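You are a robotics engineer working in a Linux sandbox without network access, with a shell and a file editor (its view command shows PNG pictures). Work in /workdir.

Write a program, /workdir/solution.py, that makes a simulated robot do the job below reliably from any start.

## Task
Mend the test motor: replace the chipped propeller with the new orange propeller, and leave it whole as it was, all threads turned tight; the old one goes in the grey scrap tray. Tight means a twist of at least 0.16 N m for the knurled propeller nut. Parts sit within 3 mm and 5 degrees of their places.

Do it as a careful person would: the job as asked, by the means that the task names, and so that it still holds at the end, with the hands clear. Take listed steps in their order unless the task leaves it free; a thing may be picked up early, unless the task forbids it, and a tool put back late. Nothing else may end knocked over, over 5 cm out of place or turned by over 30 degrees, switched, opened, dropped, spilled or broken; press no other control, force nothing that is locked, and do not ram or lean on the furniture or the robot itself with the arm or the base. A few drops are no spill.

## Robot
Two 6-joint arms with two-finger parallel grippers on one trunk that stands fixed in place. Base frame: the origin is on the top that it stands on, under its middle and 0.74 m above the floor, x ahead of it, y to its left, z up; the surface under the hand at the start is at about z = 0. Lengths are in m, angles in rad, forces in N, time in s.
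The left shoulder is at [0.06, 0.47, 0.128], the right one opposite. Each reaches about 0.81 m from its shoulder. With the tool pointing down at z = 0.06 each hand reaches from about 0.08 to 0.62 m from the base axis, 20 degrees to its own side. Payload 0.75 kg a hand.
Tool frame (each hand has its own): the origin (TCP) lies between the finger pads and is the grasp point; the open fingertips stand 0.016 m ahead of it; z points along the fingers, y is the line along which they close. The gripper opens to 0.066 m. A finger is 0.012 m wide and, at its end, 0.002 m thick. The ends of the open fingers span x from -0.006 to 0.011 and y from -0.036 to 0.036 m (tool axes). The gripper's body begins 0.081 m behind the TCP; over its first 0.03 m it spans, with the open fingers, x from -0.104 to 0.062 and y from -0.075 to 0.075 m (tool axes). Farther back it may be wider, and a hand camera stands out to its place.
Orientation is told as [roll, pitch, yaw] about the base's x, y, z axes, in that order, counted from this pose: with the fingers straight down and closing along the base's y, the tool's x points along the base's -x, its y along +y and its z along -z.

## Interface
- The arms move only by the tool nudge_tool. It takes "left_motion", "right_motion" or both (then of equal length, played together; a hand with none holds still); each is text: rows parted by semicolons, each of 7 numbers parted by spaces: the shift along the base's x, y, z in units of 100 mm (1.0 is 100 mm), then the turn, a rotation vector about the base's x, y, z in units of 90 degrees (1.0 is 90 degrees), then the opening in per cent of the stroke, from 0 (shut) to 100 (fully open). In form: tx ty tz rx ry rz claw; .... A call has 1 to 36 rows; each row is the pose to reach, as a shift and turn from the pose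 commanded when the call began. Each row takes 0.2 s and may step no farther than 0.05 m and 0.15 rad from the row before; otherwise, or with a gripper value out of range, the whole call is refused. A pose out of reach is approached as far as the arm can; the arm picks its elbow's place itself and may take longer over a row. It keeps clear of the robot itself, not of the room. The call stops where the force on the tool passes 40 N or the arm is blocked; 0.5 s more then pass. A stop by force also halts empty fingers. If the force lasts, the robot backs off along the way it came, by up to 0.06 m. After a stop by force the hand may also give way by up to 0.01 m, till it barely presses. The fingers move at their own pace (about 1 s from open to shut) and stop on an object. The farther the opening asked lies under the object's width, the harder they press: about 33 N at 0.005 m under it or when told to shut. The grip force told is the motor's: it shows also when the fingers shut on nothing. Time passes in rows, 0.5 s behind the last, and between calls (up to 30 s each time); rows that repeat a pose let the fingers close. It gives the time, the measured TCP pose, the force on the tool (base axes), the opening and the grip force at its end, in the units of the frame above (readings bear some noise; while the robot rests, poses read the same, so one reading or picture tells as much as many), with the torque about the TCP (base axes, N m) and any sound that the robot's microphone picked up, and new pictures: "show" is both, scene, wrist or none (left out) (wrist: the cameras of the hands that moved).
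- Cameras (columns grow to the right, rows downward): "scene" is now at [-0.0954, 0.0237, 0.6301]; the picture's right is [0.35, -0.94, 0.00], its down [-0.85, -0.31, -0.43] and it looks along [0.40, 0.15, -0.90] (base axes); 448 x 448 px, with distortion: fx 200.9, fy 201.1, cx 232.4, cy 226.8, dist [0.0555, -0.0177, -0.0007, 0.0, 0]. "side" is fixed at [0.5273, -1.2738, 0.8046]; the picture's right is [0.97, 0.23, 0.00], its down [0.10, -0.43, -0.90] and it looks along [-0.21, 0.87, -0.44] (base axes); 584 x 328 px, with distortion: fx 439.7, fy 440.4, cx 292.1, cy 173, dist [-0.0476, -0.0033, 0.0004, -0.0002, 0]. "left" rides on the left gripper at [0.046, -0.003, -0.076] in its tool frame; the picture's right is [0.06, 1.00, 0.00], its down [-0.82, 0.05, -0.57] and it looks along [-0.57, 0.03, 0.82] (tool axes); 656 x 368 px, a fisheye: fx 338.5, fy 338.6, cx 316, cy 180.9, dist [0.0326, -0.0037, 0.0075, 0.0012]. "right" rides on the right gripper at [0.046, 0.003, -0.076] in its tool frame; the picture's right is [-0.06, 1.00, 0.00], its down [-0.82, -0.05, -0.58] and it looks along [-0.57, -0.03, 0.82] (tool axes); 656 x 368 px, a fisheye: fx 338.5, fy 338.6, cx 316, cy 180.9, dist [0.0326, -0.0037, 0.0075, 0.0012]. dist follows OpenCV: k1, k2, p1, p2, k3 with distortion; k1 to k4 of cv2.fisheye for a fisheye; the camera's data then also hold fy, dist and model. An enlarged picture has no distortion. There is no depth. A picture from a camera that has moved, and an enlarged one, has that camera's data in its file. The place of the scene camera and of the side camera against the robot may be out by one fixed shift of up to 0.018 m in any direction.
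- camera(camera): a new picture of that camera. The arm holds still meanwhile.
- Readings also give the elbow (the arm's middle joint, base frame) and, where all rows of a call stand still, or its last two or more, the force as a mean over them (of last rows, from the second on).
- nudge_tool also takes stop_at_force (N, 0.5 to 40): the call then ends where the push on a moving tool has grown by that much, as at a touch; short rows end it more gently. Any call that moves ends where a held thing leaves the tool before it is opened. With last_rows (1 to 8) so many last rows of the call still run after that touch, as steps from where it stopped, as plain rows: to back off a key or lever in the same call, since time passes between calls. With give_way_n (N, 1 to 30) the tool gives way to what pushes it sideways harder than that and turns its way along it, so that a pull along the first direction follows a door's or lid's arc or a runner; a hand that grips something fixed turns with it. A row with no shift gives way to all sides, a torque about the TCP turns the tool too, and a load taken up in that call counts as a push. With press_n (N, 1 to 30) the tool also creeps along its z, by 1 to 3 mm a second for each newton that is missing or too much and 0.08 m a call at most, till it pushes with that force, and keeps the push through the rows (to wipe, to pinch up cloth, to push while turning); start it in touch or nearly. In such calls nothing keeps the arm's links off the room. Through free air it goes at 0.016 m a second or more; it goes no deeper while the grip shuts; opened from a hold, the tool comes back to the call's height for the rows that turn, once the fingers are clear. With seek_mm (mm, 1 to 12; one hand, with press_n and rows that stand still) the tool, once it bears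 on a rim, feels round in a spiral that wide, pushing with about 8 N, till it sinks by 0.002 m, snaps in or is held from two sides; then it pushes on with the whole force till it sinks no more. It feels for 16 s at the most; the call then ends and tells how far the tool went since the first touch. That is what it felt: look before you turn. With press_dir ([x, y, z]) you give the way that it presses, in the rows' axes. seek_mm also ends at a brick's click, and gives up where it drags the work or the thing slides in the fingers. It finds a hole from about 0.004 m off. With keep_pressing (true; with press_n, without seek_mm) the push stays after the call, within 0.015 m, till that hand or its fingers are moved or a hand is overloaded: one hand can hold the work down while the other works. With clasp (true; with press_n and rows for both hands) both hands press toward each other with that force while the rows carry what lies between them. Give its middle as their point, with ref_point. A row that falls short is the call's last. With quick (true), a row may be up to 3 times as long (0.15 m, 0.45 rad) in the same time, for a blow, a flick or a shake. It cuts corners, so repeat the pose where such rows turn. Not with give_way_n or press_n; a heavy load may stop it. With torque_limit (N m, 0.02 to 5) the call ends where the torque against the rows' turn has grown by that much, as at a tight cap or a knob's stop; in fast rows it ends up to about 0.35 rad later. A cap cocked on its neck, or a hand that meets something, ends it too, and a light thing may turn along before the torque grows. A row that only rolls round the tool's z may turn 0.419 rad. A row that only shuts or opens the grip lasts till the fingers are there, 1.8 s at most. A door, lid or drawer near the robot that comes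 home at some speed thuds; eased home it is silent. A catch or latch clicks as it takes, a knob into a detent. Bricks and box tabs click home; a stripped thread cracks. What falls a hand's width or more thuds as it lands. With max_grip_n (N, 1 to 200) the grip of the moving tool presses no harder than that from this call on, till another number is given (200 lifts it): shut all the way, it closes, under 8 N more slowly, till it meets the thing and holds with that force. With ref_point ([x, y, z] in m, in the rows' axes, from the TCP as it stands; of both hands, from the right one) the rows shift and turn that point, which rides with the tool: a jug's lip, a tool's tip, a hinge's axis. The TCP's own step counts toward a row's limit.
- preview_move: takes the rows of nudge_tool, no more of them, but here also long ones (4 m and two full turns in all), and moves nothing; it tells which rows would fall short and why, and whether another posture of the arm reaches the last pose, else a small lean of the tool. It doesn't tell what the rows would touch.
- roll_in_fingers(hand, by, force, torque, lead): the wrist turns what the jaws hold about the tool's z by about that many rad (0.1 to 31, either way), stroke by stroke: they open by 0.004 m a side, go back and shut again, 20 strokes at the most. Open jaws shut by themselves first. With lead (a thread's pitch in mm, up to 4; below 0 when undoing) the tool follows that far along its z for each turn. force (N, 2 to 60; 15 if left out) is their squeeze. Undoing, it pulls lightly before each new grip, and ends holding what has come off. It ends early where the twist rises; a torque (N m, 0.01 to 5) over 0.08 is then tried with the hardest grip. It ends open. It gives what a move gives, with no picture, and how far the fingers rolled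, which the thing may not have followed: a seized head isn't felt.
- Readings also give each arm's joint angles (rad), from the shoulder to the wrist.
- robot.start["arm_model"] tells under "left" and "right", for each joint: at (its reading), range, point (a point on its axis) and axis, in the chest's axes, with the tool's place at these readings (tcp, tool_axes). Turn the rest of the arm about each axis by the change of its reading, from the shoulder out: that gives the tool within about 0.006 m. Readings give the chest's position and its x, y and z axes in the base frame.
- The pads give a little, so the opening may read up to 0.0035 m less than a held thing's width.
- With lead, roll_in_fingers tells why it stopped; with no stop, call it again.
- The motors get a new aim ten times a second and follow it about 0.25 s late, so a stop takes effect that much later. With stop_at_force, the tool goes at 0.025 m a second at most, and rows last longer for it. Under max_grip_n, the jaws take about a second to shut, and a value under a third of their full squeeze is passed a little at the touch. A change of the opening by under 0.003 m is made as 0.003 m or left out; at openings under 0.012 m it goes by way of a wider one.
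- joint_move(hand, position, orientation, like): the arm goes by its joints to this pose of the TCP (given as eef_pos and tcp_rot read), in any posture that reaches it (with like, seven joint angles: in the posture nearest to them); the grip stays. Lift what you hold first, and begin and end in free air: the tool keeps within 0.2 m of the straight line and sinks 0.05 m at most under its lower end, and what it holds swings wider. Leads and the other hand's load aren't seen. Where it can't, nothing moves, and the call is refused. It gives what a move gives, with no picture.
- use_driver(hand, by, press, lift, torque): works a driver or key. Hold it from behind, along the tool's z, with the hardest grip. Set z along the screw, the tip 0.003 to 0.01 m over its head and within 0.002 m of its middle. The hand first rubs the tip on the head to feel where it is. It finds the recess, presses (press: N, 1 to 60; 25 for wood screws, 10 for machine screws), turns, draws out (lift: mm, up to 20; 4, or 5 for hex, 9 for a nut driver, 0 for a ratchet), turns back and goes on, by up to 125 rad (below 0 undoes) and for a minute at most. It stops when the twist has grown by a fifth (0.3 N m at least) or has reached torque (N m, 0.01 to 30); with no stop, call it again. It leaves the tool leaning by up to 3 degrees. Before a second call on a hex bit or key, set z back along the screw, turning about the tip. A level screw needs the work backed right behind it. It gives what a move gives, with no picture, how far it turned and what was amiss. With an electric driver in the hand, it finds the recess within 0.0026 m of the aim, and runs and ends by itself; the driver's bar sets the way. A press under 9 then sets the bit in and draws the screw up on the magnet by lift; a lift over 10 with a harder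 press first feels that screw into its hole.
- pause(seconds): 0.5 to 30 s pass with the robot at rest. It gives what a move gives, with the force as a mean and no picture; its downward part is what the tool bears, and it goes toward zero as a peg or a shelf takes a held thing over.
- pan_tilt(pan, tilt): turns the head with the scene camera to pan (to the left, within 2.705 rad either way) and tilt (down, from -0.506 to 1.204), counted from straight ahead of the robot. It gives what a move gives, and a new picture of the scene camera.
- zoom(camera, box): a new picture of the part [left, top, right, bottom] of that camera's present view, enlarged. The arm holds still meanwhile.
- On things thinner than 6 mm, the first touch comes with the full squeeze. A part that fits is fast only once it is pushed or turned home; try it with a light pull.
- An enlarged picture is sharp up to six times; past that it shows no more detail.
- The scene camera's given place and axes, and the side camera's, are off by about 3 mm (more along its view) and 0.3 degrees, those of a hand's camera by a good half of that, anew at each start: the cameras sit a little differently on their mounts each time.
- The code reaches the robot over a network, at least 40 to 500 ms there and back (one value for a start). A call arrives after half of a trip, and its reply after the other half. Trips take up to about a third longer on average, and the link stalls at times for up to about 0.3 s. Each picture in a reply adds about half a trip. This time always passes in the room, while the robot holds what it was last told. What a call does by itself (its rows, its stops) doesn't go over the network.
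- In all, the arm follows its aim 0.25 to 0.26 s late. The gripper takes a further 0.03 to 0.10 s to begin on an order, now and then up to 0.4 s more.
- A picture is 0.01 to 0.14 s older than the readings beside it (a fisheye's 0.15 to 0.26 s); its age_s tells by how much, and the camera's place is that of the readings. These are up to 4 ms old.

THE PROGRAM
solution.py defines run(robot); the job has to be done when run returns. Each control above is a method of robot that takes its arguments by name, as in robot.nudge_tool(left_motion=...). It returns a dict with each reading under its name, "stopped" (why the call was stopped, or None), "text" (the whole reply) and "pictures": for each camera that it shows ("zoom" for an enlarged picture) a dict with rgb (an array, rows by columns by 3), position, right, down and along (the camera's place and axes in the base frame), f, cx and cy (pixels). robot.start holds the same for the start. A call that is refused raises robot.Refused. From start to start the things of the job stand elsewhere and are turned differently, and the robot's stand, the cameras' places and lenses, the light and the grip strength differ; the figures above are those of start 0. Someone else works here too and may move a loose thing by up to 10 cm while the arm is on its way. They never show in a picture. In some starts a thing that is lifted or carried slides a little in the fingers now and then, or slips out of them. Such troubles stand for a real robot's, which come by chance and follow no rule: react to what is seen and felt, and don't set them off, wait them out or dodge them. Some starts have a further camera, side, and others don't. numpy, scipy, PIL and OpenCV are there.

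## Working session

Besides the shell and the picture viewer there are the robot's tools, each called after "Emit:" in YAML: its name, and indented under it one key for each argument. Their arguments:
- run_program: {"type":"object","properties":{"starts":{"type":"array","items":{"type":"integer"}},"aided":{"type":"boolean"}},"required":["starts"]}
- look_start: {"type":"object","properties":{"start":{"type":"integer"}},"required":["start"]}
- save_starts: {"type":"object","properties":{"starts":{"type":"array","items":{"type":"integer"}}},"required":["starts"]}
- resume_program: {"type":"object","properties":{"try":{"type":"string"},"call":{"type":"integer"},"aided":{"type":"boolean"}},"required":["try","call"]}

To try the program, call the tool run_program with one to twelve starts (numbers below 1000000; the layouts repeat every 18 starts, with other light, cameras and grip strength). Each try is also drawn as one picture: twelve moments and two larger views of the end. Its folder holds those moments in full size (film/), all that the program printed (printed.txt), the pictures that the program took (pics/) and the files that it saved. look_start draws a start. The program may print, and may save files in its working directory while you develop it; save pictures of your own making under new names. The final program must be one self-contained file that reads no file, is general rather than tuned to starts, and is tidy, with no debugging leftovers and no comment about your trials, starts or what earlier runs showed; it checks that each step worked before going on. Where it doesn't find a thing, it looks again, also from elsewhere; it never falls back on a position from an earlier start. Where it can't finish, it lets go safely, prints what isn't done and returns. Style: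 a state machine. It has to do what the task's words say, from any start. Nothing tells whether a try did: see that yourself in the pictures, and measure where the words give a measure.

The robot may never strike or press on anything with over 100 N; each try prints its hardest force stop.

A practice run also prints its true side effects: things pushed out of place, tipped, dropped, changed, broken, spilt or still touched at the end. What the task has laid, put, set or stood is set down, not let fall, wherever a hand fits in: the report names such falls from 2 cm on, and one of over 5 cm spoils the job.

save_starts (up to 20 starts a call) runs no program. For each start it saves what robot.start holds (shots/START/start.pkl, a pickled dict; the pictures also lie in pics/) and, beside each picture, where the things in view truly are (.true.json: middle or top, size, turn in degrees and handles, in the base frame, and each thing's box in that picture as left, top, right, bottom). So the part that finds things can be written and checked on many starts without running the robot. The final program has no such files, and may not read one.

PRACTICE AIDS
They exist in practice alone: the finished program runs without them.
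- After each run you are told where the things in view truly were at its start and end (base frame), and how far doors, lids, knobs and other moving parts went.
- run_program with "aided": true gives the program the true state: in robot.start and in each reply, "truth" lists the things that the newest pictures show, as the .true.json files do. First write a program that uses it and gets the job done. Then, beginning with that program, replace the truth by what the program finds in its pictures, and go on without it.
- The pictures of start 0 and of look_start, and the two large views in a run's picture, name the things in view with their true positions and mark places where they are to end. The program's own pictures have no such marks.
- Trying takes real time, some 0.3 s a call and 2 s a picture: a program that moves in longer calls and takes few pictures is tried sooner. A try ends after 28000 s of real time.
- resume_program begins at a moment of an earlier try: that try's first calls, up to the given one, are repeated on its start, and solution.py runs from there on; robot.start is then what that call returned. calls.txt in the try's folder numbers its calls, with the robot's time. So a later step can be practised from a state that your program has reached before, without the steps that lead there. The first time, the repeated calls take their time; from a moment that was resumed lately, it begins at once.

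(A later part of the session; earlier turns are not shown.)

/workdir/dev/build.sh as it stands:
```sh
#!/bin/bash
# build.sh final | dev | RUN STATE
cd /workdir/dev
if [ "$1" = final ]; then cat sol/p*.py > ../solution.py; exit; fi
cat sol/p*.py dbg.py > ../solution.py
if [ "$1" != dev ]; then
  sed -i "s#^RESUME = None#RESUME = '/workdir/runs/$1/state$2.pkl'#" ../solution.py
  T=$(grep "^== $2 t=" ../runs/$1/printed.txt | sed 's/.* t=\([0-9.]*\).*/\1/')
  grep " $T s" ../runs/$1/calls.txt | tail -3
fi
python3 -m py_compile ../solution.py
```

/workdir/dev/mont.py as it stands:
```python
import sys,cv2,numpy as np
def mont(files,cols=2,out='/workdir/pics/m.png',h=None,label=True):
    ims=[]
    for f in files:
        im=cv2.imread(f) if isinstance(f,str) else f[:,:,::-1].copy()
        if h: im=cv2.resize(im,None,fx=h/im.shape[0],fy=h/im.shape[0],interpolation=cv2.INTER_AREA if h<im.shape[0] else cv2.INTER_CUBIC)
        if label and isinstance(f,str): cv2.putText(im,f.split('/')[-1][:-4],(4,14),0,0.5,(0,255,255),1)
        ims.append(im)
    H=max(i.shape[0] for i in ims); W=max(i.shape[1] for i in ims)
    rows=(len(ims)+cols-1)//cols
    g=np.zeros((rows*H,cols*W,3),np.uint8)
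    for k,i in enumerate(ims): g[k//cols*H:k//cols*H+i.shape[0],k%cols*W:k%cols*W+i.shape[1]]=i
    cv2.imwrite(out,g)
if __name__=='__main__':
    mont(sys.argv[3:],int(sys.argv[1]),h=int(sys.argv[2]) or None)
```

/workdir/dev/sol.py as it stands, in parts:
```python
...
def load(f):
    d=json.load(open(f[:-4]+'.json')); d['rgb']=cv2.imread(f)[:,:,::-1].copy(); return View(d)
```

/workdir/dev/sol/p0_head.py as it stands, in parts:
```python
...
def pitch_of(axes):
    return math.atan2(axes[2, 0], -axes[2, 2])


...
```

```bash
cd /workdir/dev; cat sol/p7_job.py; cat dbg.py; cat sol.py
```

```text
# ---------------------------------------------------------------- the job

REST = np.array([0.26, 0.42, 0.30])
OTHER_REST = np.array([0.28, -0.42, 0.28])
PINCH = np.array([0.003, 0.0, 0.0174])   # the fingertips' middle, in the tool's axes
TRAVEL_HEIGHT = 0.185
STROKE_END = 2.85
NUT_GRIP_HEIGHT = 0.1125
NUT_RUN = 0.008                          # how far the nut rises till it is off the thread
THREAD_PITCH = 0.00125
TIGHT, TIGHT_AIM = 0.17, 0.21            # N m
FULL_GRIP = 200
PATIENCE = 6


@dataclass(eq=False)
class Part:
    name: str
    height: float
    width: float
    seat: float              # height of its underside on the motor
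    rings: tuple             # radii of the edges on its top
    tips: float              # how far over its underside the fingertips hold it
    place: np.ndarray = None
    yaw: float = None

    @property
    def has_blades(self):
        return "propeller" in self.name

    def find(self, view, guess, span, slack=0.0, cell=0.00025):
        """The middle of its top near a guess, and how well it fits."""
        if self.rings:
            return find_ring(view, self.rings, guess, span, slack, cell)
        return find_spinner(view, guess, span, slack)


class State(Enum):
    SURVEY = auto()
    UNSCREW = auto()
    TAKE_OFF = auto()
    SET_ASIDE = auto()
    SCRAP = auto()
    PICK_UP = auto()
    PUT_ON = auto()
    SCREW_ON = auto()
    SEARCH = auto()
    INSPECT = auto()
    DONE = auto()


class Job:
    """The state machine.  Each state's method notes what it achieved; the next state follows from that."""

    def __init__(self, robot):
        self.robot, self.arm = robot, Arm(robot, "left")
        self.eyes = Eyes(robot, self.arm)
        self.old = Part("chipped propeller", 0.012, 0.025, 0.077, (0.0074, 0.0111), 0.003)
        self.new = Part("new propeller", 0.012, 0.025, 0.077, (0.0074, 0.0111), 0.003)
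        self.washer = Part("washer", 0.008, 0.023, 0.089, (0.0043, 0.0105), 0.0025)
        self.nut = Part("nut", 0.014, 0.026, 0.097, (0.0043, 0.012), 0.0025)
        self.spinner = Part("spinner", 0.048, 0.039, 0.091, (), 0.003)
        self.on_motor = [self.old, self.washer, self.nut, self.spinner]
        self.wanted = [self.new, self.washer, self.nut, self.spinner]
        self.nut_state = "tight"
        self.stand = self.blade_yaw = self.stance = self.plan = self.tray = None
        self.held = self.hold = self.hold_pitch = self.hold_skew = self.lost = None
        self.surveyed = self.scrapped = self.inspected = False
        self.failures = Counter()

    # ---- the machine

    def next_step(self):
        stripping = self.old in self.on_motor
        if not self.surveyed:
            return State.SURVEY, None
        if self.lost:
            return State.SEARCH, self.lost
        if self.held is self.old:
            return State.SCRAP, self.old
        if self.held:
            return (State.SET_ASIDE if stripping else State.PUT_ON), self.held
        if stripping:
            top = self.on_motor[-1]
            return (State.UNSCREW if top is self.nut and self.nut_state != "free" else State.TAKE_OFF), top
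        if not self.scrapped:
            return State.PICK_UP, self.old
        if self.nut in self.on_motor and self.nut_state != "tight":
            return State.SCREW_ON, self.nut
        if self.on_motor != self.wanted:
            return State.PICK_UP, self.wanted[len(self.on_motor)]
        return (State.DONE if self.inspected else State.INSPECT), None

    def work(self):
        while True:
            state, part = self.next_step()
            if state is State.DONE:
                print("The motor is mended.")
                return
            try:
                getattr(self, state.name.lower())(part)
            except Trouble as trouble:
                print(f"{state.name}{f' ({part.name})' if part else ''}: {trouble}")
                self.failures[state, part] += 1
                self.recover()
                if self.failures[state, part] >= PATIENCE:
                    return self.give_up()

    def recover(self):
        """Get clear after a trouble, and note whether what was held is still there."""
        arm = self.arm
        if self.held and not self.holds(self.held):
            self.lost, self.held = self.held, None
            self.lost.place = arm.place
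        for _ in range(2):
            try:
                if not self.held:
                    arm.grip(max(arm.width + 0.012, 0.04))
                self.rise()
                return
            except Trouble as trouble:
                print(f"While getting clear: {trouble}")

    def give_up(self):
        try:
            if self.held:
                self.set_aside(self.held)
            self.rest()
        except Trouble as trouble:
            print(f"While getting clear: {trouble}")
        undone = [f"the {part.name} is not on the motor" for part in self.wanted if part not in self.on_motor]
        undone += ["the chipped propeller is not in the tray"] * (not self.scrapped)
        undone += ["the nut is not tight"] * (self.nut_state != "tight")
        print("Not done: " + "; ".join(undone or ["the last check failed"]) + ".")

    # ---- getting about

    def rise(self, height=TRAVEL_HEIGHT):
        arm = self.arm
        if arm.place[2] < height - 0.01:
            place = at(arm.place, height)
            arm.go(place, arm.reaching(place, yaw_of(arm.axes), pitch_of(arm.axes)), pace=0.015)

    def travel(self, place, yaw, pitch=0.0, about=None):
        """Up, across and down to a pose."""
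        arm = self.arm
        self.rise()
        over = at(place, max(place[2], TRAVEL_HEIGHT))
        arm.go(over, arm.reaching(over, yaw, pitch, about))
        if place[2] < TRAVEL_HEIGHT:
            arm.go(place, arm.reaching(place, yaw, pitch, about))

    def rest(self):
        self.travel(REST + at(self.arm.place_error, 0), 0.0)

    def mat_in_view(self, place, yaw):
        """The share of free mat in what the hand's camera would show from over a place."""
        ahead, aside = np.meshgrid(np.linspace(-0.02, 0.2, 12), np.linspace(-0.14, 0.14, 15))
        points = at(place, 0) + ahead[..., None] * heading(yaw) + aside[..., None] * heading(yaw + math.pi / 2)
        cells = (points[..., 1::-1] - [self.plan.y[0, 0], self.plan.x[0, 0]]) / self.plan.cell
        return float(np.mean(sample(self.plan.room, cells) > 0))

    def table_yaw(self, place, yaws):
        """The yaw from which the mat shows best, with the gripper's body clear of the motor and the leaflet."""
        def merit(yaw):
            body = place + np.outer(np.linspace(-0.06, 0.11, 10), heading(yaw))
            gap = min(min(apart(point, self.stand) for point in body) - 0.07, self.eyes.mat[1, 0] + 0.03 - body[:, 0].max())
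            return (self.mat_in_view(place, yaw) + 30 * min(gap - 0.04, 0)
                    - 100 * (abs(self.arm.roll_for(place, yaw)) > STROKE_END))

        return max(yaws, key=merit)

    def choose_stance(self):
        """The yaw and pitch at which parts go on and off the motor: across the blades, within reach, the mat in view."""
        arm, high, stances = self.arm, at(self.stand, 0.15), []
        for skew in np.arange(-0.45, 0.46, 0.05):
            for yaw in (self.blade_yaw + skew, self.blade_yaw + skew + math.pi):
                pitches = [p for p in np.arange(0, -0.5, -0.01) if arm.stretch(high, tool_axes(yaw, p)) < STRETCH]
                if pitches and abs(arm.roll_for(high, yaw)) < STROKE_END:
                    stances.append((self.mat_in_view(high, yaw) + 3 * pitches[0] - 0.5 * abs(skew), yaw, pitches[0]))
        if not stances:
            raise Trouble("the motor is out of reach")
        self.stance = max(stances)[1:]

    def free_spot(self):
        """A place on the mat where a part can be set down and picked up again."""
        plan, room = self.plan, self.plan.room
        for part in (self.washer, self.nut, self.spinner, self.new, self.old):
            if part.place is not None:
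                for along in np.linspace(-0.11, 0.11, 9) if part.has_blades else [0]:
                    room = np.minimum(room, plan.distance(part.place + along * heading(part.yaw or 0)) - 0.02)
        from_stand, from_shoulder = plan.distance(self.stand), plan.distance(self.arm.shoulder + self.arm.place_error)
        shortfalls = (0.055 - room, 0.16 - from_stand, 0.28 - from_shoulder, from_shoulder - 0.5,
                      plan.x - self.eyes.mat[1, 0] + 0.07)
        merit = -sum(np.maximum(each, 0) for each in shortfalls) - 0.03 * from_stand + 0.03 * np.minimum(room, 0.08)
        spot, _ = plan.best(np.where(room > 0.02, merit, -1))
        return spot

    # ---- seeing the work

    def see_stand(self, view, span=0.02):
        """Bring the stand's place up to date from a picture."""
        place, yaw, share = find_plate(view, self.stand, span, self.blade_yaw)
        if share < 0.3 and apart(place, self.stand) > 0.004:
            place, yaw, share = find_plate(view, self.stand, 0.12)
            if share < 0.35:
                raise Trouble("the stand does not show where it was")
        self.stand, self.blade_yaw = at(place, 0), nearest(yaw, self.blade_yaw, math.pi / 2)

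    def see_part(self, part, guess, span, slack=0.0):
        """The middle of a part's top, from close by."""
        view = self.eyes.close_up(guess, 0.02 + span / 2) if part.rings else self.eyes.look()
        return part.find(view, guess, span, slack)

    def holds(self, part):
        return -0.004 < self.arm.width - part.width < 0.002

    def check_hold(self):
        """See that the held part is still there, and how it sits in the fingers."""
        arm = self.arm
        if not self.holds(self.held):
            raise Trouble("it is no longer in the fingers")
        top, score = self.see_part(self.held, arm.place + arm.axes @ self.hold, 0.008, 0.004)
        if score > 0.4:
            self.hold = arm.axes.T @ (top - arm.place)

    def tool_for(self, underside, axes):
        """Where the tool is when the middle of the held part's underside is at a place."""
        return underside + UP * self.held.height - axes @ self.hold

    # ---- handling

    def grasp(self, part, top, axes, yaw=None):
        """Come down round a part from just over it and close the fingers."""
        arm = self.arm
        place = top + UP * (part.tips - part.height) - axes @ PINCH
        arm.settle(at(place, arm.place[2]), axes, within=0.0012, height=0.004)
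        if not arm.slide(place + 0.002 * UP, axes, step=0.008):
            raise Trouble("the fingers met something")
        arm.settle(place, axes, within=0.0008)
        arm.grip(0, 15 if part is self.spinner else 20)
        if not self.holds(part):
            raise Trouble(f"the fingers closed to {arm.width * 1000:.0f} mm")
        self.held, self.hold, self.hold_pitch = part, arm.axes.T @ (top - arm.place) * [1, 0, 1], pitch_of(arm.axes)
        self.hold_skew = 0.0 if yaw is None else nearest(yaw_of(arm.axes) - yaw, 0, math.pi)

    def release(self, spread=0.016):
        part, self.held = self.held, None
        self.arm.grip(part.width + spread)

    # ---- the states

    def survey(self, _):
        """Clear the view, then find the stand, the mat, the tray and the new propeller."""
        arm, eyes = self.arm, self.eyes
        self.park_other_arm()
        arm.grip(FULL_GAP)
        self.rest()
        tries = self.failures[State.SURVEY, None]
        eyes.turn_head(0.33 + 0.15 * math.sin(2 * tries), 1.0 - 0.05 * tries)
        view = eyes.overview()
        self.stand, yaw, _ = find_plate(view, BENCH, 0.26)
        eyes.find_mat(view, self.stand)
        eyes.register_head(view)
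        self.stand, yaw, share = find_plate(view, self.stand, 0.04)
        blades, orange = blade_direction(view, at(self.stand, BLADE_HEIGHT))
        if share < 0.35 or orange < 0.4:
            raise Trouble("the motor does not show")
        self.blade_yaw = nearest(yaw, blades, math.pi / 2)
        self.plan = eyes.find_mat(view, self.stand)
        arm.place_error = at(eyes.head_shift, 0)
        self.choose_stance()
        self.travel(at(self.stand, 0.2) - 0.03 * heading(self.stance[0]), *self.stance)
        seen = eyes.look()
        place, yaw, share = find_plate(seen, self.stand, 0.08)
        if not eyes.fixed or share < 0.3:
            raise Trouble("the hand's camera does not show the stand on its mat")
        eyes.correct_head(view, at(place - self.stand, 0), np.eye(3))
        self.stand, self.blade_yaw = at(place, 0), nearest(yaw, self.blade_yaw, math.pi / 2)
        self.plan = eyes.find_mat(view, self.stand)
        self.choose_stance()
        self.see_tray(view, at([0.28, 0.0], TRAY_RIM), 0.3, np.arange(0, math.pi, 0.04))
        self.see_propeller(self.new, view)
        self.surveyed = True

    def park_other_arm(self):
        other = Arm(self.robot, "right")
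        other.note(self.robot.pause(seconds=0.5))
        if other.place[1] > OTHER_REST[1] + 0.07:
            shift = OTHER_REST - other.place
            if other.send([(shift * k / 16, np.zeros(3), 100) for k in range(1, 17)]):
                raise Trouble("the right arm could not get out of the way")

    def see_tray(self, view, guess, span, yaws):
        place, yaw, share = find_rectangle(view, guess, span, TRAY_HALVES, yaws, 0.002)
        if share < 0.3:
            raise Trouble("the tray does not show")
        self.tray = place, yaw

    def see_propeller(self, part, view):
        for guess in propeller_candidates(view, at(BENCH, part.height / 2), 0.32):
            top, score = part.find(view, at(guess, part.height), 0.02, cell=0.0007)
            if score > 0.6:
                part.place, part.yaw = at(top, 0), blade_direction(view, at(top, part.height / 2))[0]
                return
        raise Trouble(f"the {part.name} does not show")

    def over_motor(self, height, yaw, pitch):
        """Hover over the shaft and look where the stand is."""
        if apart(self.arm.place, self.stand) > 0.05 or abs(nearest(yaw_of(self.arm.axes) - yaw)) > 0.3:
            self.travel(at(self.stand, max(height, TRAVEL_HEIGHT)), yaw, pitch)
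            self.see_stand(self.eyes.look())
        place = at(self.stand, height) - tool_axes(yaw, pitch) @ (PINCH if self.held is None else self.hold) * [1, 1, 0]
        self.arm.settle(place, self.arm.reaching(place, yaw, pitch, limit=STRETCH + 0.008), within=0.003, height=0.005)
        self.see_stand(self.eyes.look())

    def top_on_motor(self, part):
        rise = NUT_RUN if part is self.nut and self.nut_state == "free" else 0
        return at(self.stand, part.seat + rise + part.height)

    def take_off(self, part):
        arm, axes = self.arm, tool_axes(*self.stance)
        if arm.width < part.width + 0.018:
            arm.grip(part.width + 0.022)
        self.over_motor(0.165 if part is self.spinner else 0.15, *self.stance)
        top = self.top_on_motor(part)
        self.grasp(part, top, axes, self.blade_yaw)
        self.on_motor.remove(part)
        part.place = None
        axes = tool_axes(self.stance[0], self.hold_pitch)
        if not arm.slide(self.tool_for(at(self.stand, SHAFT_TIP + 0.006), axes), axes, step=0.006):
            arm.slide(self.tool_for(top - UP * part.height, axes), axes)
            self.release()
            self.on_motor.append(part)
            if part is self.nut:
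                self.nut_state = "loose"
            raise Trouble("it does not come off")

    def set_aside(self, part):
        arm, spot = self.arm, self.free_spot()
        yaw = self.table_yaw(spot, np.arange(-math.pi, math.pi, 0.2))
        axes = tool_axes(yaw, self.hold_pitch)
        self.travel(self.tool_for(at(spot, 0.075), axes), yaw, self.hold_pitch)
        self.eyes.look()
        arm.go(self.tool_for(at(spot, 0.025), axes), axes, pace=0.015)
        self.eyes.look()
        self.check_hold()
        arm.slide(self.tool_for(at(spot, 0.006), axes), axes, step=0.008)
        arm.slide(self.tool_for(at(spot, 0.0005), axes), axes)
        part.place, part.yaw = at(arm.place + arm.axes @ self.hold, 0), yaw - self.hold_skew
        self.release()
        self.rise()

    def pick_up(self, part):
        arm, eyes = self.arm, self.eyes
        pitch, skew = self.stance[1], nearest(self.stance[0] - self.blade_yaw, 0, math.pi)
        if arm.width < part.width + 0.018:
            arm.grip(part.width + 0.022)
        for _ in range(3):
            yaws = part.yaw + skew + np.array([0, math.pi]) if part.has_blades else np.arange(-math.pi, math.pi, 0.2)
            yaw = self.table_yaw(part.place, yaws)
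            self.travel(at(part.place, 0.12) - 0.015 * heading(yaw), yaw, pitch)
            view, before = eyes.look(), part.place
            top, score = part.find(view, at(part.place, part.height), 0.02, cell=0.0004)
            if score < 0.5:
                self.lost = part
                raise Trouble("it is not where it was")
            part.place = at(top, 0)
            if part.has_blades:
                part.yaw = blade_direction(view, at(top, part.height / 2))[0]
                yaw = nearest(part.yaw + skew, yaw, math.pi)
            if apart(before, part.place) < 0.03:
                break
        axes = tool_axes(yaw, pitch)
        arm.go(top + UP * 0.014 - axes @ PINCH, axes, pace=0.015)
        eyes.look()
        top, score = self.see_part(part, top, 0.008, 0.0 if eyes.fixed else 0.004)
        if score < 0.4:
            raise Trouble("it does not show from close by")
        self.grasp(part, top, axes, part.yaw)
        part.place = None
        self.rise()

    def put_on(self, part):
        arm = self.arm
        yaw = nearest(self.blade_yaw + self.hold_skew, self.stance[0], math.pi) if part.has_blades else self.stance[0]
        axes = tool_axes(yaw, self.hold_pitch)
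        self.over_motor(self.tool_for(UP * (SHAFT_TIP + 0.014), axes)[2], yaw, self.hold_pitch)
        seat = part.seat + (NUT_RUN if part is self.nut else 0)
        for attempt in range(9):
            self.check_hold()
            aim = self.stand + 0.0006 * math.sqrt(attempt) * heading(2.4 * attempt)
            arm.settle(self.tool_for(at(aim, SHAFT_TIP + 0.004), axes), axes, within=0.0004, height=0.002)
            if arm.slide(self.tool_for(at(aim, SHAFT_TIP - 0.005), axes), axes, step=0.0025):
                arm.slide(self.tool_for(at(aim, seat - (0.004 if part is self.spinner else 0)), axes), axes, step=0.004)
            if not self.holds(part):
                raise Trouble("it is no longer in the fingers")
            if arm.place[2] < self.tool_for(at(aim, seat + 0.004), axes)[2]:
                break
            arm.slide(self.tool_for(at(aim, SHAFT_TIP + 0.01), axes), axes, step=0.006)
            self.see_stand(self.eyes.look())
        else:
            raise Trouble("it does not go onto the shaft")
        self.release()
        self.on_motor.append(part)
        if part is self.nut:
            self.nut_state = "free"
        else:
            self.rise()

    def straddle_nut(self, roll):
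        """Set the open fingers round the nut, their turning axis on its middle; gives the height of its top."""
        arm, place = self.arm, at(self.stand, NUT_GRIP_HEIGHT)
        yaw = roll + bearing(place - arm.place_error - arm.shoulder)
        if arm.place[2] > 0.135 or abs(arm.joints[ROLL] - roll) > 0.3:
            if arm.width < self.nut.width + 0.01:
                arm.grip(self.nut.width + 0.014)
            self.over_motor(0.15, yaw, 0.0)
            place = at(self.stand, NUT_GRIP_HEIGHT)
            if not arm.slide(place + 0.004 * UP, arm.reaching(place, yaw, limit=0.594), step=0.008):
                raise Trouble("the fingers met something")
            self.eyes.look()
        top, score = self.see_part(self.nut, at(self.stand, 0.111 + NUT_RUN / 2), 0.006, 0.004)
        if score > 0.35:
            self.stand = at(top, 0)
        place = at(self.stand, NUT_GRIP_HEIGHT)
        arm.settle(place, arm.reaching(place, yaw, limit=0.594), within=0.0008, height=0.0015)
        return top[2]

    def grip_nut(self, force):
        self.arm.grip(0, force)
        if not self.holds(self.nut):
            raise Trouble("the fingers missed the nut")

    def unscrew(self, nut):
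        arm = self.arm
        strokes = math.ceil((NUT_RUN / THREAD_PITCH + 0.5) * math.pi / STROKE_END) if self.nut_state == "tight" else 2
        for stroke in range(strokes):
            self.straddle_nut(-STROKE_END)
            self.grip_nut(FULL_GRIP if stroke == 0 else 15)
            self.nut_state = "loose"
            if arm.roll(STROKE_END):
                raise Trouble("the turn was stopped")
            arm.grip(nut.width + 0.01)
            if stroke < strokes - 1:
                arm.roll(-STROKE_END)
        self.nut_state = "free"

    def screw_on(self, nut):
        arm, turned = self.arm, 0.0
        for _ in range(12):
            self.straddle_nut(STROKE_END)
            near = turned + 2 * STROKE_END > 0.85 * NUT_RUN / THREAD_PITCH * 2 * math.pi
            self.grip_nut(FULL_GRIP if near else 15)
            self.nut_state = "loose"
            seated = arm.roll(-STROKE_END, pace=0.16 if near else 0.41, torque_limit=0.08 if near else 0.1)
            turned += STROKE_END - arm.joints[ROLL]
            arm.grip(nut.width + 0.01)
            arm.roll(STROKE_END)
            if seated and self.tighten():
                self.nut_state = "tight"
                self.rise()
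                return
        raise Trouble("the nut does not come tight")

    def tighten(self):
        """Turn the seated nut in small steps till it takes the twist; gives whether it did."""
        arm = self.arm
        self.straddle_nut(STROKE_END)
        idle = []
        for _ in range(3):
            arm.roll(arm.aim[ROLL] - 0.05)
            idle.append(arm.twist)
        self.grip_nut(FULL_GRIP)
        twists = []
        for _ in range(24):
            arm.roll(arm.aim[ROLL] - 0.05)
            twists.append(arm.twist - np.mean(idle))
            if len(twists) > 1 and min(twists[-2:]) > TIGHT_AIM - 0.02:
                break
        arm.grip(self.nut.width + 0.01)
        return np.mean(sorted(twists)[-2:]) > TIGHT

    def scrap(self, part):
        arm = self.arm
        for height in (0.1, 0.05):
            middle, along = self.tray
            yaw = nearest(along, 0, math.pi) + self.hold_skew
            spot = middle + 0.006 * heading(nearest(along + math.pi / 2, bearing(middle - arm.shoulder), math.pi))
            place = at(spot, height + 0.02)
            if height > 0.05:
                self.travel(place, yaw, self.hold_pitch, along)
                self.see_tray(self.eyes.look(), middle, 0.03, along + np.arange(-0.12, 0.13, 0.03))
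            else:
                axes = arm.reaching(place, yaw, self.hold_pitch, along)
                arm.settle(self.tool_for(at(spot, height), axes), axes, within=0.003, height=0.005)
                self.eyes.look()
        lean = np.linalg.norm(turn_of(axes @ tool_axes(yaw, self.hold_pitch).T))
        arm.slide(self.tool_for(at(spot, TRAY_FLOOR + 0.002 + 0.014 * lean), axes), axes, step=0.006)
        if not self.holds(part):
            raise Trouble("it is no longer in the fingers")
        self.release(0.008)
        self.scrapped = True
        arm.go(arm.place - 0.04 * axes[:, 2], axes, pace=0.01)
        self.rise()

    def search(self, part):
        raise Trouble("it cannot be found")

    def inspect(self, _):
        self.rest()
        self.inspected = True


def run(robot):
    Job(robot).work()


# ================= development wrapper
import pickle, traceback, os
np.set_printoptions(precision=1, suppress=True, linewidth=200)
RESUME = None
VERBOSE = 1
class Proxy:
    def __init__(s, robot):
        s._r = robot; s.start = robot.start; s.Refused = robot.Refused; s.t = robot.start.get('time_s', 0); s.truth = {}; s.n = 0
    def __getattr__(s, k):
        f = getattr(s._r, k)
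        def g(**kw):
            r = f(**kw); s.t = r.get('time_s', s.t); s.n += 1
            for o in r.get('truth') or []: s.truth[o['name']] = dict(o, t=s.t)
            for l in r.get('text', '').split('\n'):
                if 'sound' in l.lower() or 'heard' in l.lower(): print('      SOUND', s.t, l)
            if r.get('stopped'): print('      STOP', s.t, k, r['stopped'])
            return r
        return g
def mm(x): return np.round(np.asarray(x, float) * 1000, 1)
def wrap(owner, name, after):
    f = owner[name] if isinstance(owner, dict) else getattr(owner, name)
    def g(*a, **k):
        r = f(*a, **k)
        try: after(r, *a, **k)
        except Exception: traceback.print_exc()
        return r
    if isinstance(owner, dict): owner[name] = g
    else: setattr(owner, name, g)
def run(robot):
    P = Proxy(robot); G = globals(); G = Job.work.__globals__
    def say(*a): print('   ', *a)
    wrap(Eyes, 'look', lambda r, e: say('look', P.t, e.fixed, mm(e.arm.place_error), np.degrees(turn_of(e.arm.axes_error)), 'tcp', mm(e.arm.place)))
    wrap(G, 'find_plate', lambda r, *a: say('plate', mm(r[0][:2]), round(math.degrees(r[1]), 1), round(r[2], 2)))
    wrap(Part, 'find', lambda r, p, v, g, *a, **k: say('find', p.name, mm(r[0]), 'd', mm(r[0] - g), round(r[1], 2)))
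    wrap(Job, 'see_tray', lambda r, j, *a: say('tray', mm(j.tray[0]), round(math.degrees(j.tray[1]), 1)))
    wrap(Job, 'check_hold', lambda r, j: say('hold', mm(j.hold)))
    wrap(Job, 'choose_stance', lambda r, j: say('stance', np.degrees(j.stance), 'mount', mm(j.eyes.mount - j.eyes.told_mount), round(j.eyes.mount_fit, 2), 'mat', mm(j.eyes.mat).ravel()))
    wrap(Arm, 'slide', lambda r, a, p, *b, **k: say('slide', P.t, r, mm(p - a.place), 'z', mm(a.place[2]), 'F', a.force))
    wrap(Arm, 'settle', lambda r, a, p, *b, **k: say('settle', P.t, mm(p - a.place)))
    wrap(Arm, 'grip', lambda r, a, g, *b: say('grip', P.t, mm(g), mm(a.width), 'tcp', mm(a.place), 'F', a.force))
    wrap(Arm, 'roll', lambda r, a, to, **k: say('roll', P.t, round(to, 2), round(a.joints[ROLL], 3), 'T', a.twist, 'tcp', mm(a.place), 'F', a.force, mm(a.width)))
    if RESUME:
        job = pickle.load(open(RESUME, 'rb')) if False else None
        job = Job.__new__(Job); job.__dict__ = unpack(pickle.load(open(RESUME, 'rb')), P)
    else:
        job = Job(P)
    step = job.next_step; count = [0]
    def next_step():
        st, part = step(); count[0] += 1
        names = ('stand', 'nut', 'washer', 'spinner', 'propeller')
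        print(f'== {count[0]} t={P.t} {st.name} {part.name if part else ""}', ' '.join(f"[{n.split()[0][:5]}{n.split()[-1][:3]} {mm(o['centre'])} {o['yaw']:.0f} {o['tilt']:.0f}]" for n, o in P.truth.items() if any(k in n for k in names) and 'centre' in o))
        pickle.dump(pack(job), open(f'state{count[0]}.pkl', 'wb'))
        return st, part
    job.next_step = next_step
    job.work()
def pack(job):
    parts = [k for k, v in job.__dict__.items() if isinstance(v, Part) and k not in ('held', 'lost')]
    def p(v):
        if isinstance(v, Part): return ('PART', [k for k in parts if getattr(job, k) is v][0])
        if isinstance(v, (Arm, Eyes, View, Plan)): return ('OBJ', type(v).__name__, {k: p(x) for k, x in v.__dict__.items() if k not in ('robot', 'arm', 'tone')})
        if isinstance(v, list): return [p(x) for x in v]
        return v
    return {k: p(v) for k, v in job.__dict__.items() if k not in ('robot', 'next_step', 'failures') and k not in parts}, {k: getattr(job, k).__dict__ for k in parts}
def unpack(data, robot):
    d, ps = data; parts = {}
    for k, v in ps.items(): parts[k] = Part.__new__(Part); parts[k].__dict__ = v
    def u(v):
        if isinstance(v, tuple) and len(v) and isinstance(v[0], str) and v[0] == 'PART': return parts[v[1]]
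        if isinstance(v, tuple) and len(v) and isinstance(v[0], str) and v[0] == 'OBJ':
            c = dict(Arm=Arm, Eyes=Eyes, View=View, Plan=Plan)[v[1]]; o = c.__new__(c); o.__dict__ = {k: u(x) for k, x in v[2].items()}
            if c is View: o.tone = 50 * np.log(o.rgb.astype(np.float32) + 12)
            return o
        if isinstance(v, list): return [u(x) for x in v]
        return v
    d = {k: u(v) for k, v in d.items()}; d.update(parts, robot=robot, failures=Counter())
    d['arm'].robot = d['eyes'].robot = robot; d['eyes'].arm = d['arm']
    return d
import glob,sys,json,pickle
for _f in sorted(glob.glob('/workdir/dev/sol/p*.py')): exec(open(_f).read())
from mont import mont
np.set_printoptions(precision=4, suppress=True, linewidth=200)
def load(f):
    d=json.load(open(f[:-4]+'.json')); d['rgb']=cv2.imread(f)[:,:,::-1].copy(); return View(d)
```

```bash
cd /workdir/dev; sed -i 's/return math.atan2(axes\[2, 0\], -axes\[2, 2\])/return math.atan2(-axes[2, 0], -axes[2, 2])/' sol/p0_head.py; ./build.sh dev; grep -n "def pitch_of" -A1 ../solution.py; python3 -c "
import json
print(json.load(open('/workdir/shots/0/pics/000_scene.true.json')))" 2>&1 | head -c 1500; ls /workdir/shots/0 /workdir/shots/0/*|head -30
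```

```text
42:def pitch_of(axes):
43-    return math.atan2(-axes[2, 0], -axes[2, 2])
{'time_s': 0.0, 'things': [{'name': 'motor test stand', 'centre': [0.325, 0.084, 0.061], 'size': [0.13, 0.13, 0.122], 'yaw': -130.0, 'tilt': 0, 'foot_top_z': [0.0, 0.122], 'box': [232, 179, 281, 218]}, {'name': 'orange propeller', 'centre': [0.293, 0.359, 0.006], 'size': [0.229, 0.025, 0.012], 'yaw': -160.0, 'tilt': 0, 'foot_top_z': [0.0, 0.012], 'box': [180, 158, 190, 207]}, {'name': 'white spinner cone', 'centre': [0.325, 0.084, 0.115], 'size': [0.039, 0.039, 0.048], 'yaw': -130.0, 'tilt': 0, 'foot_top_z': [0.091, 0.139], 'box': [254, 171, 266, 186]}, {'name': 'chipped propeller', 'centre': [0.331, 0.092, 0.083], 'size': [0.204, 0.025, 0.012], 'yaw': -130.0, 'tilt': 0, 'foot_top_z': [0.077, 0.089], 'box': [241, 161, 278, 202]}, {'name': 'scrap', 'top': [0.219, -0.121, 0.004], 'size': [0.079, 0.264], 'yaw': -94.0}, {'name': 'grey scrap tray', 'centre': [0.219, -0.121, 0.011], 'size': [0.085, 0.27, 0.022], 'yaw': -94.0, 'tilt': 0, 'foot_top_z': [0.0, 0.022], 'box': [282, 201, 330, 281]}, {'name': 'yellow supply lead', 'centre': [0.266, -0.25, 0.003], 'corners': [[0.193, -0.229, 0.002], [0.188, -0.275, 0.002], [0.398, -0.26, 0.015], [0.398, -0.26, 0.015]], 'top_z': 0.015, 'box': [336, 206, 363, 265]}, {'name': 'leaflet', 'centre': [0.573, 0.118, 0.133], 'size': [0.42, 0.193, 0.265], 'yaw': -95.0, 'tilt': 0, 'foot_top_z': [0.0, 0.265], 'box': [212, 50, 342, 181]}, {'name': 'yellow plug', 'centre': [0.305, -0.29, 0.006], 'size': [0.014, 0.012, 0.045], 'yaw': -90.0, 'tilt': 90, '/workdir/shots/0/start.pkl

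/workdir/shots/0:
pics
start.pkl

/workdir/shots/0/pics:
000_left.json
000_left.png
000_left.true.json
000_right.json
000_right.png
000_right.true.json
000_scene.json
000_scene.png
000_scene.true.json
000_side.json
000_side.png
000_side.true.json
```

Emit:
run_program:
  starts: [0]
  aided: true

```text
start 0: the program ran to its end; ended at 328 s after 224 calls; force stops 0; side effects: ms chipped is still touched; picture: runs/033_start0/film.png
truly, at the start (base frame, m): motor test stand middle [0.325, 0.084, 0.061], turned -130.0 degrees; orange propeller middle [0.293, 0.359, 0.006], turned -160.0 degrees; white spinner cone middle [0.325, 0.084, 0.115], turned -130.0 degrees; chipped propeller middle [0.331, 0.092, 0.083], turned -130.0 degrees; scrap top [0.219, -0.121, 0.004], turned -94.0 degrees; grey scrap tray middle [0.219, -0.121, 0.011], turned -94.0 degrees; yellow supply lead middle [0.266, -0.25, 0.003]; leaflet middle [0.573, 0.118, 0.133], turned -95.0 degrees; yellow plug middle [0.305, -0.29, 0.006], turned -90.0 degrees; white plug middle [0.325, -0.343, 0.006], turned -90.0 degrees
truly, at the end (base frame, m): motor test stand middle [0.324, 0.084, 0.061], turned -130.0 degrees; orange propeller middle [0.293, 0.359, 0.006], turned -160.0 degrees; thick washer middle [0.317, 0.275, 0.004], turned -124.0 degrees; knurled propeller nut middle [0.383, 0.236, 0.007], turned 97.0 degrees; white spinner cone middle [0.253, 0.231, 0.024], turned 162.0 degrees; chipped propeller middle [0.219, -0.129, 0.108], turned -174.0 degrees; scrap top [0.219, -0.121, 0.004], turned -94.0 degrees; grey scrap tray middle [0.219, -0.121, 0.011], turned -94.0 degrees; yellow supply lead middle [0.266, -0.25, 0.003]; yellow plug middle [0.305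, -0.29, 0.006], turned -90.0 degrees; white plug middle [0.325, -0.343, 0.006], turned -90.0 degrees; white plug middle [0.325, -0.447, 0.006], turned -90.0 degrees; white lead middle [0.229, -0.395, 0.002]; red plug middle [0.328, -0.493, 0.006], turned -90.0 degrees; purple hard-case pack middle [0.422, -0.625, 0.028], turned -90.0 degrees; leaflet middle [0.573, 0.118, 0.133], turned -95.0 degrees
ickwas [317. 275.   4.] -124 0]
    look 311.5 True [21.4  3.7 -1.8] [0.6 4.  2.9] tcp [ 238.3 -127.5  120.6]
SCRAP (chipped propeller): the tray does not show
== 11 t=313.9 SCRAP chipped propeller [motorsta [324.  84.  61.] -130 0] [orangpro [293. 359.   6.] -160 0] [whitecon [253. 231.  24.] 162 0] [chipppro [ 226. -128.  171.] -173 24] [knurlnut [383. 236.   7.] 97 0] [thickwas [317. 275.   4.] -124 0]
SCRAP (chipped propeller): a move was refused (row 1 steps farther than a row can; nothing moved)
== 12 t=315.1 SCRAP chipped propeller [motorsta [324.  84.  61.] -130 0] [orangpro [293. 359.   6.] -160 0] [whitecon [253. 231.  24.] 162 0] [chipppro [ 220. -130.  175.] -175 26] [knurlnut [383. 236.   7.] 97 0] [thickwas [317. 275.   4.] -124 0]
SCRAP (chipped propeller): a move was refused (row 1 steps farther than a row can; nothing moved)
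== 13 t=315.1 SCRAP chipped propeller [motorsta [324.  84.  61.] -130 0] [orangpro [293. 359.   6.] -160 0] [whitecon [253. 231.  24.] 162 0] [chipppro [ 220. -130.  175.] -175 26] [knurlnut [383. 236.   7.] 97 0] [thickwas [317. 275.   4.] -124 0]
    look 318.0 True [21.2  3.4 -2.1] [0.5 4.1 2.8] tcp [ 233.7 -126.6  150.7]
SCRAP (chipped propeller): the tray does not show
While getting clear: a move was refused (row 1 steps farther than a row can; nothing moved)
== 14 t=320.3 SCRAP chipped propeller [motorsta [324.  84.  61.] -130 0] [orangpro [293. 359.   6.] -160 0] [whitecon [253. 231.  24.] 162 0] [chipppro [ 220. -126.  116.] -174 19] [knurlnut [383. 236.   7.] 97 0] [thickwas [317. 275.   4.] -124 0]
SCRAP (chipped propeller): a move was refused (row 1 steps farther than a row can; nothing moved)
== 15 t=323.8 SCRAP chipped propeller [motorsta [324.  84.  61.] -130 0] [orangpro [293. 359.   6.] -160 0] [whitecon [253. 231.  24.] 162 0] [chipppro [ 217. -132.  111.] -172 20] [knurlnut [383. 236.   7.] 97 0] [thickwas [317. 275.   4.] -124 0]
SCRAP (chipped propeller): a move was refused (row 1 steps farther than a row can; nothing moved)
While getting clear: a move was refused (row 1 steps farther than a row can; nothing moved)
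While getting clear: a move was refused (row 1 steps farther than a row can; nothing moved)
While getting clear: a move was refused (row 1 steps farther than a row can; nothing moved)
Not done: the new propeller is not on the motor; the washer is not on the motor; the nut is not on the motor; the spinner is not on the motor; the chipped propeller is not in the tray; the nut is not tight.
```

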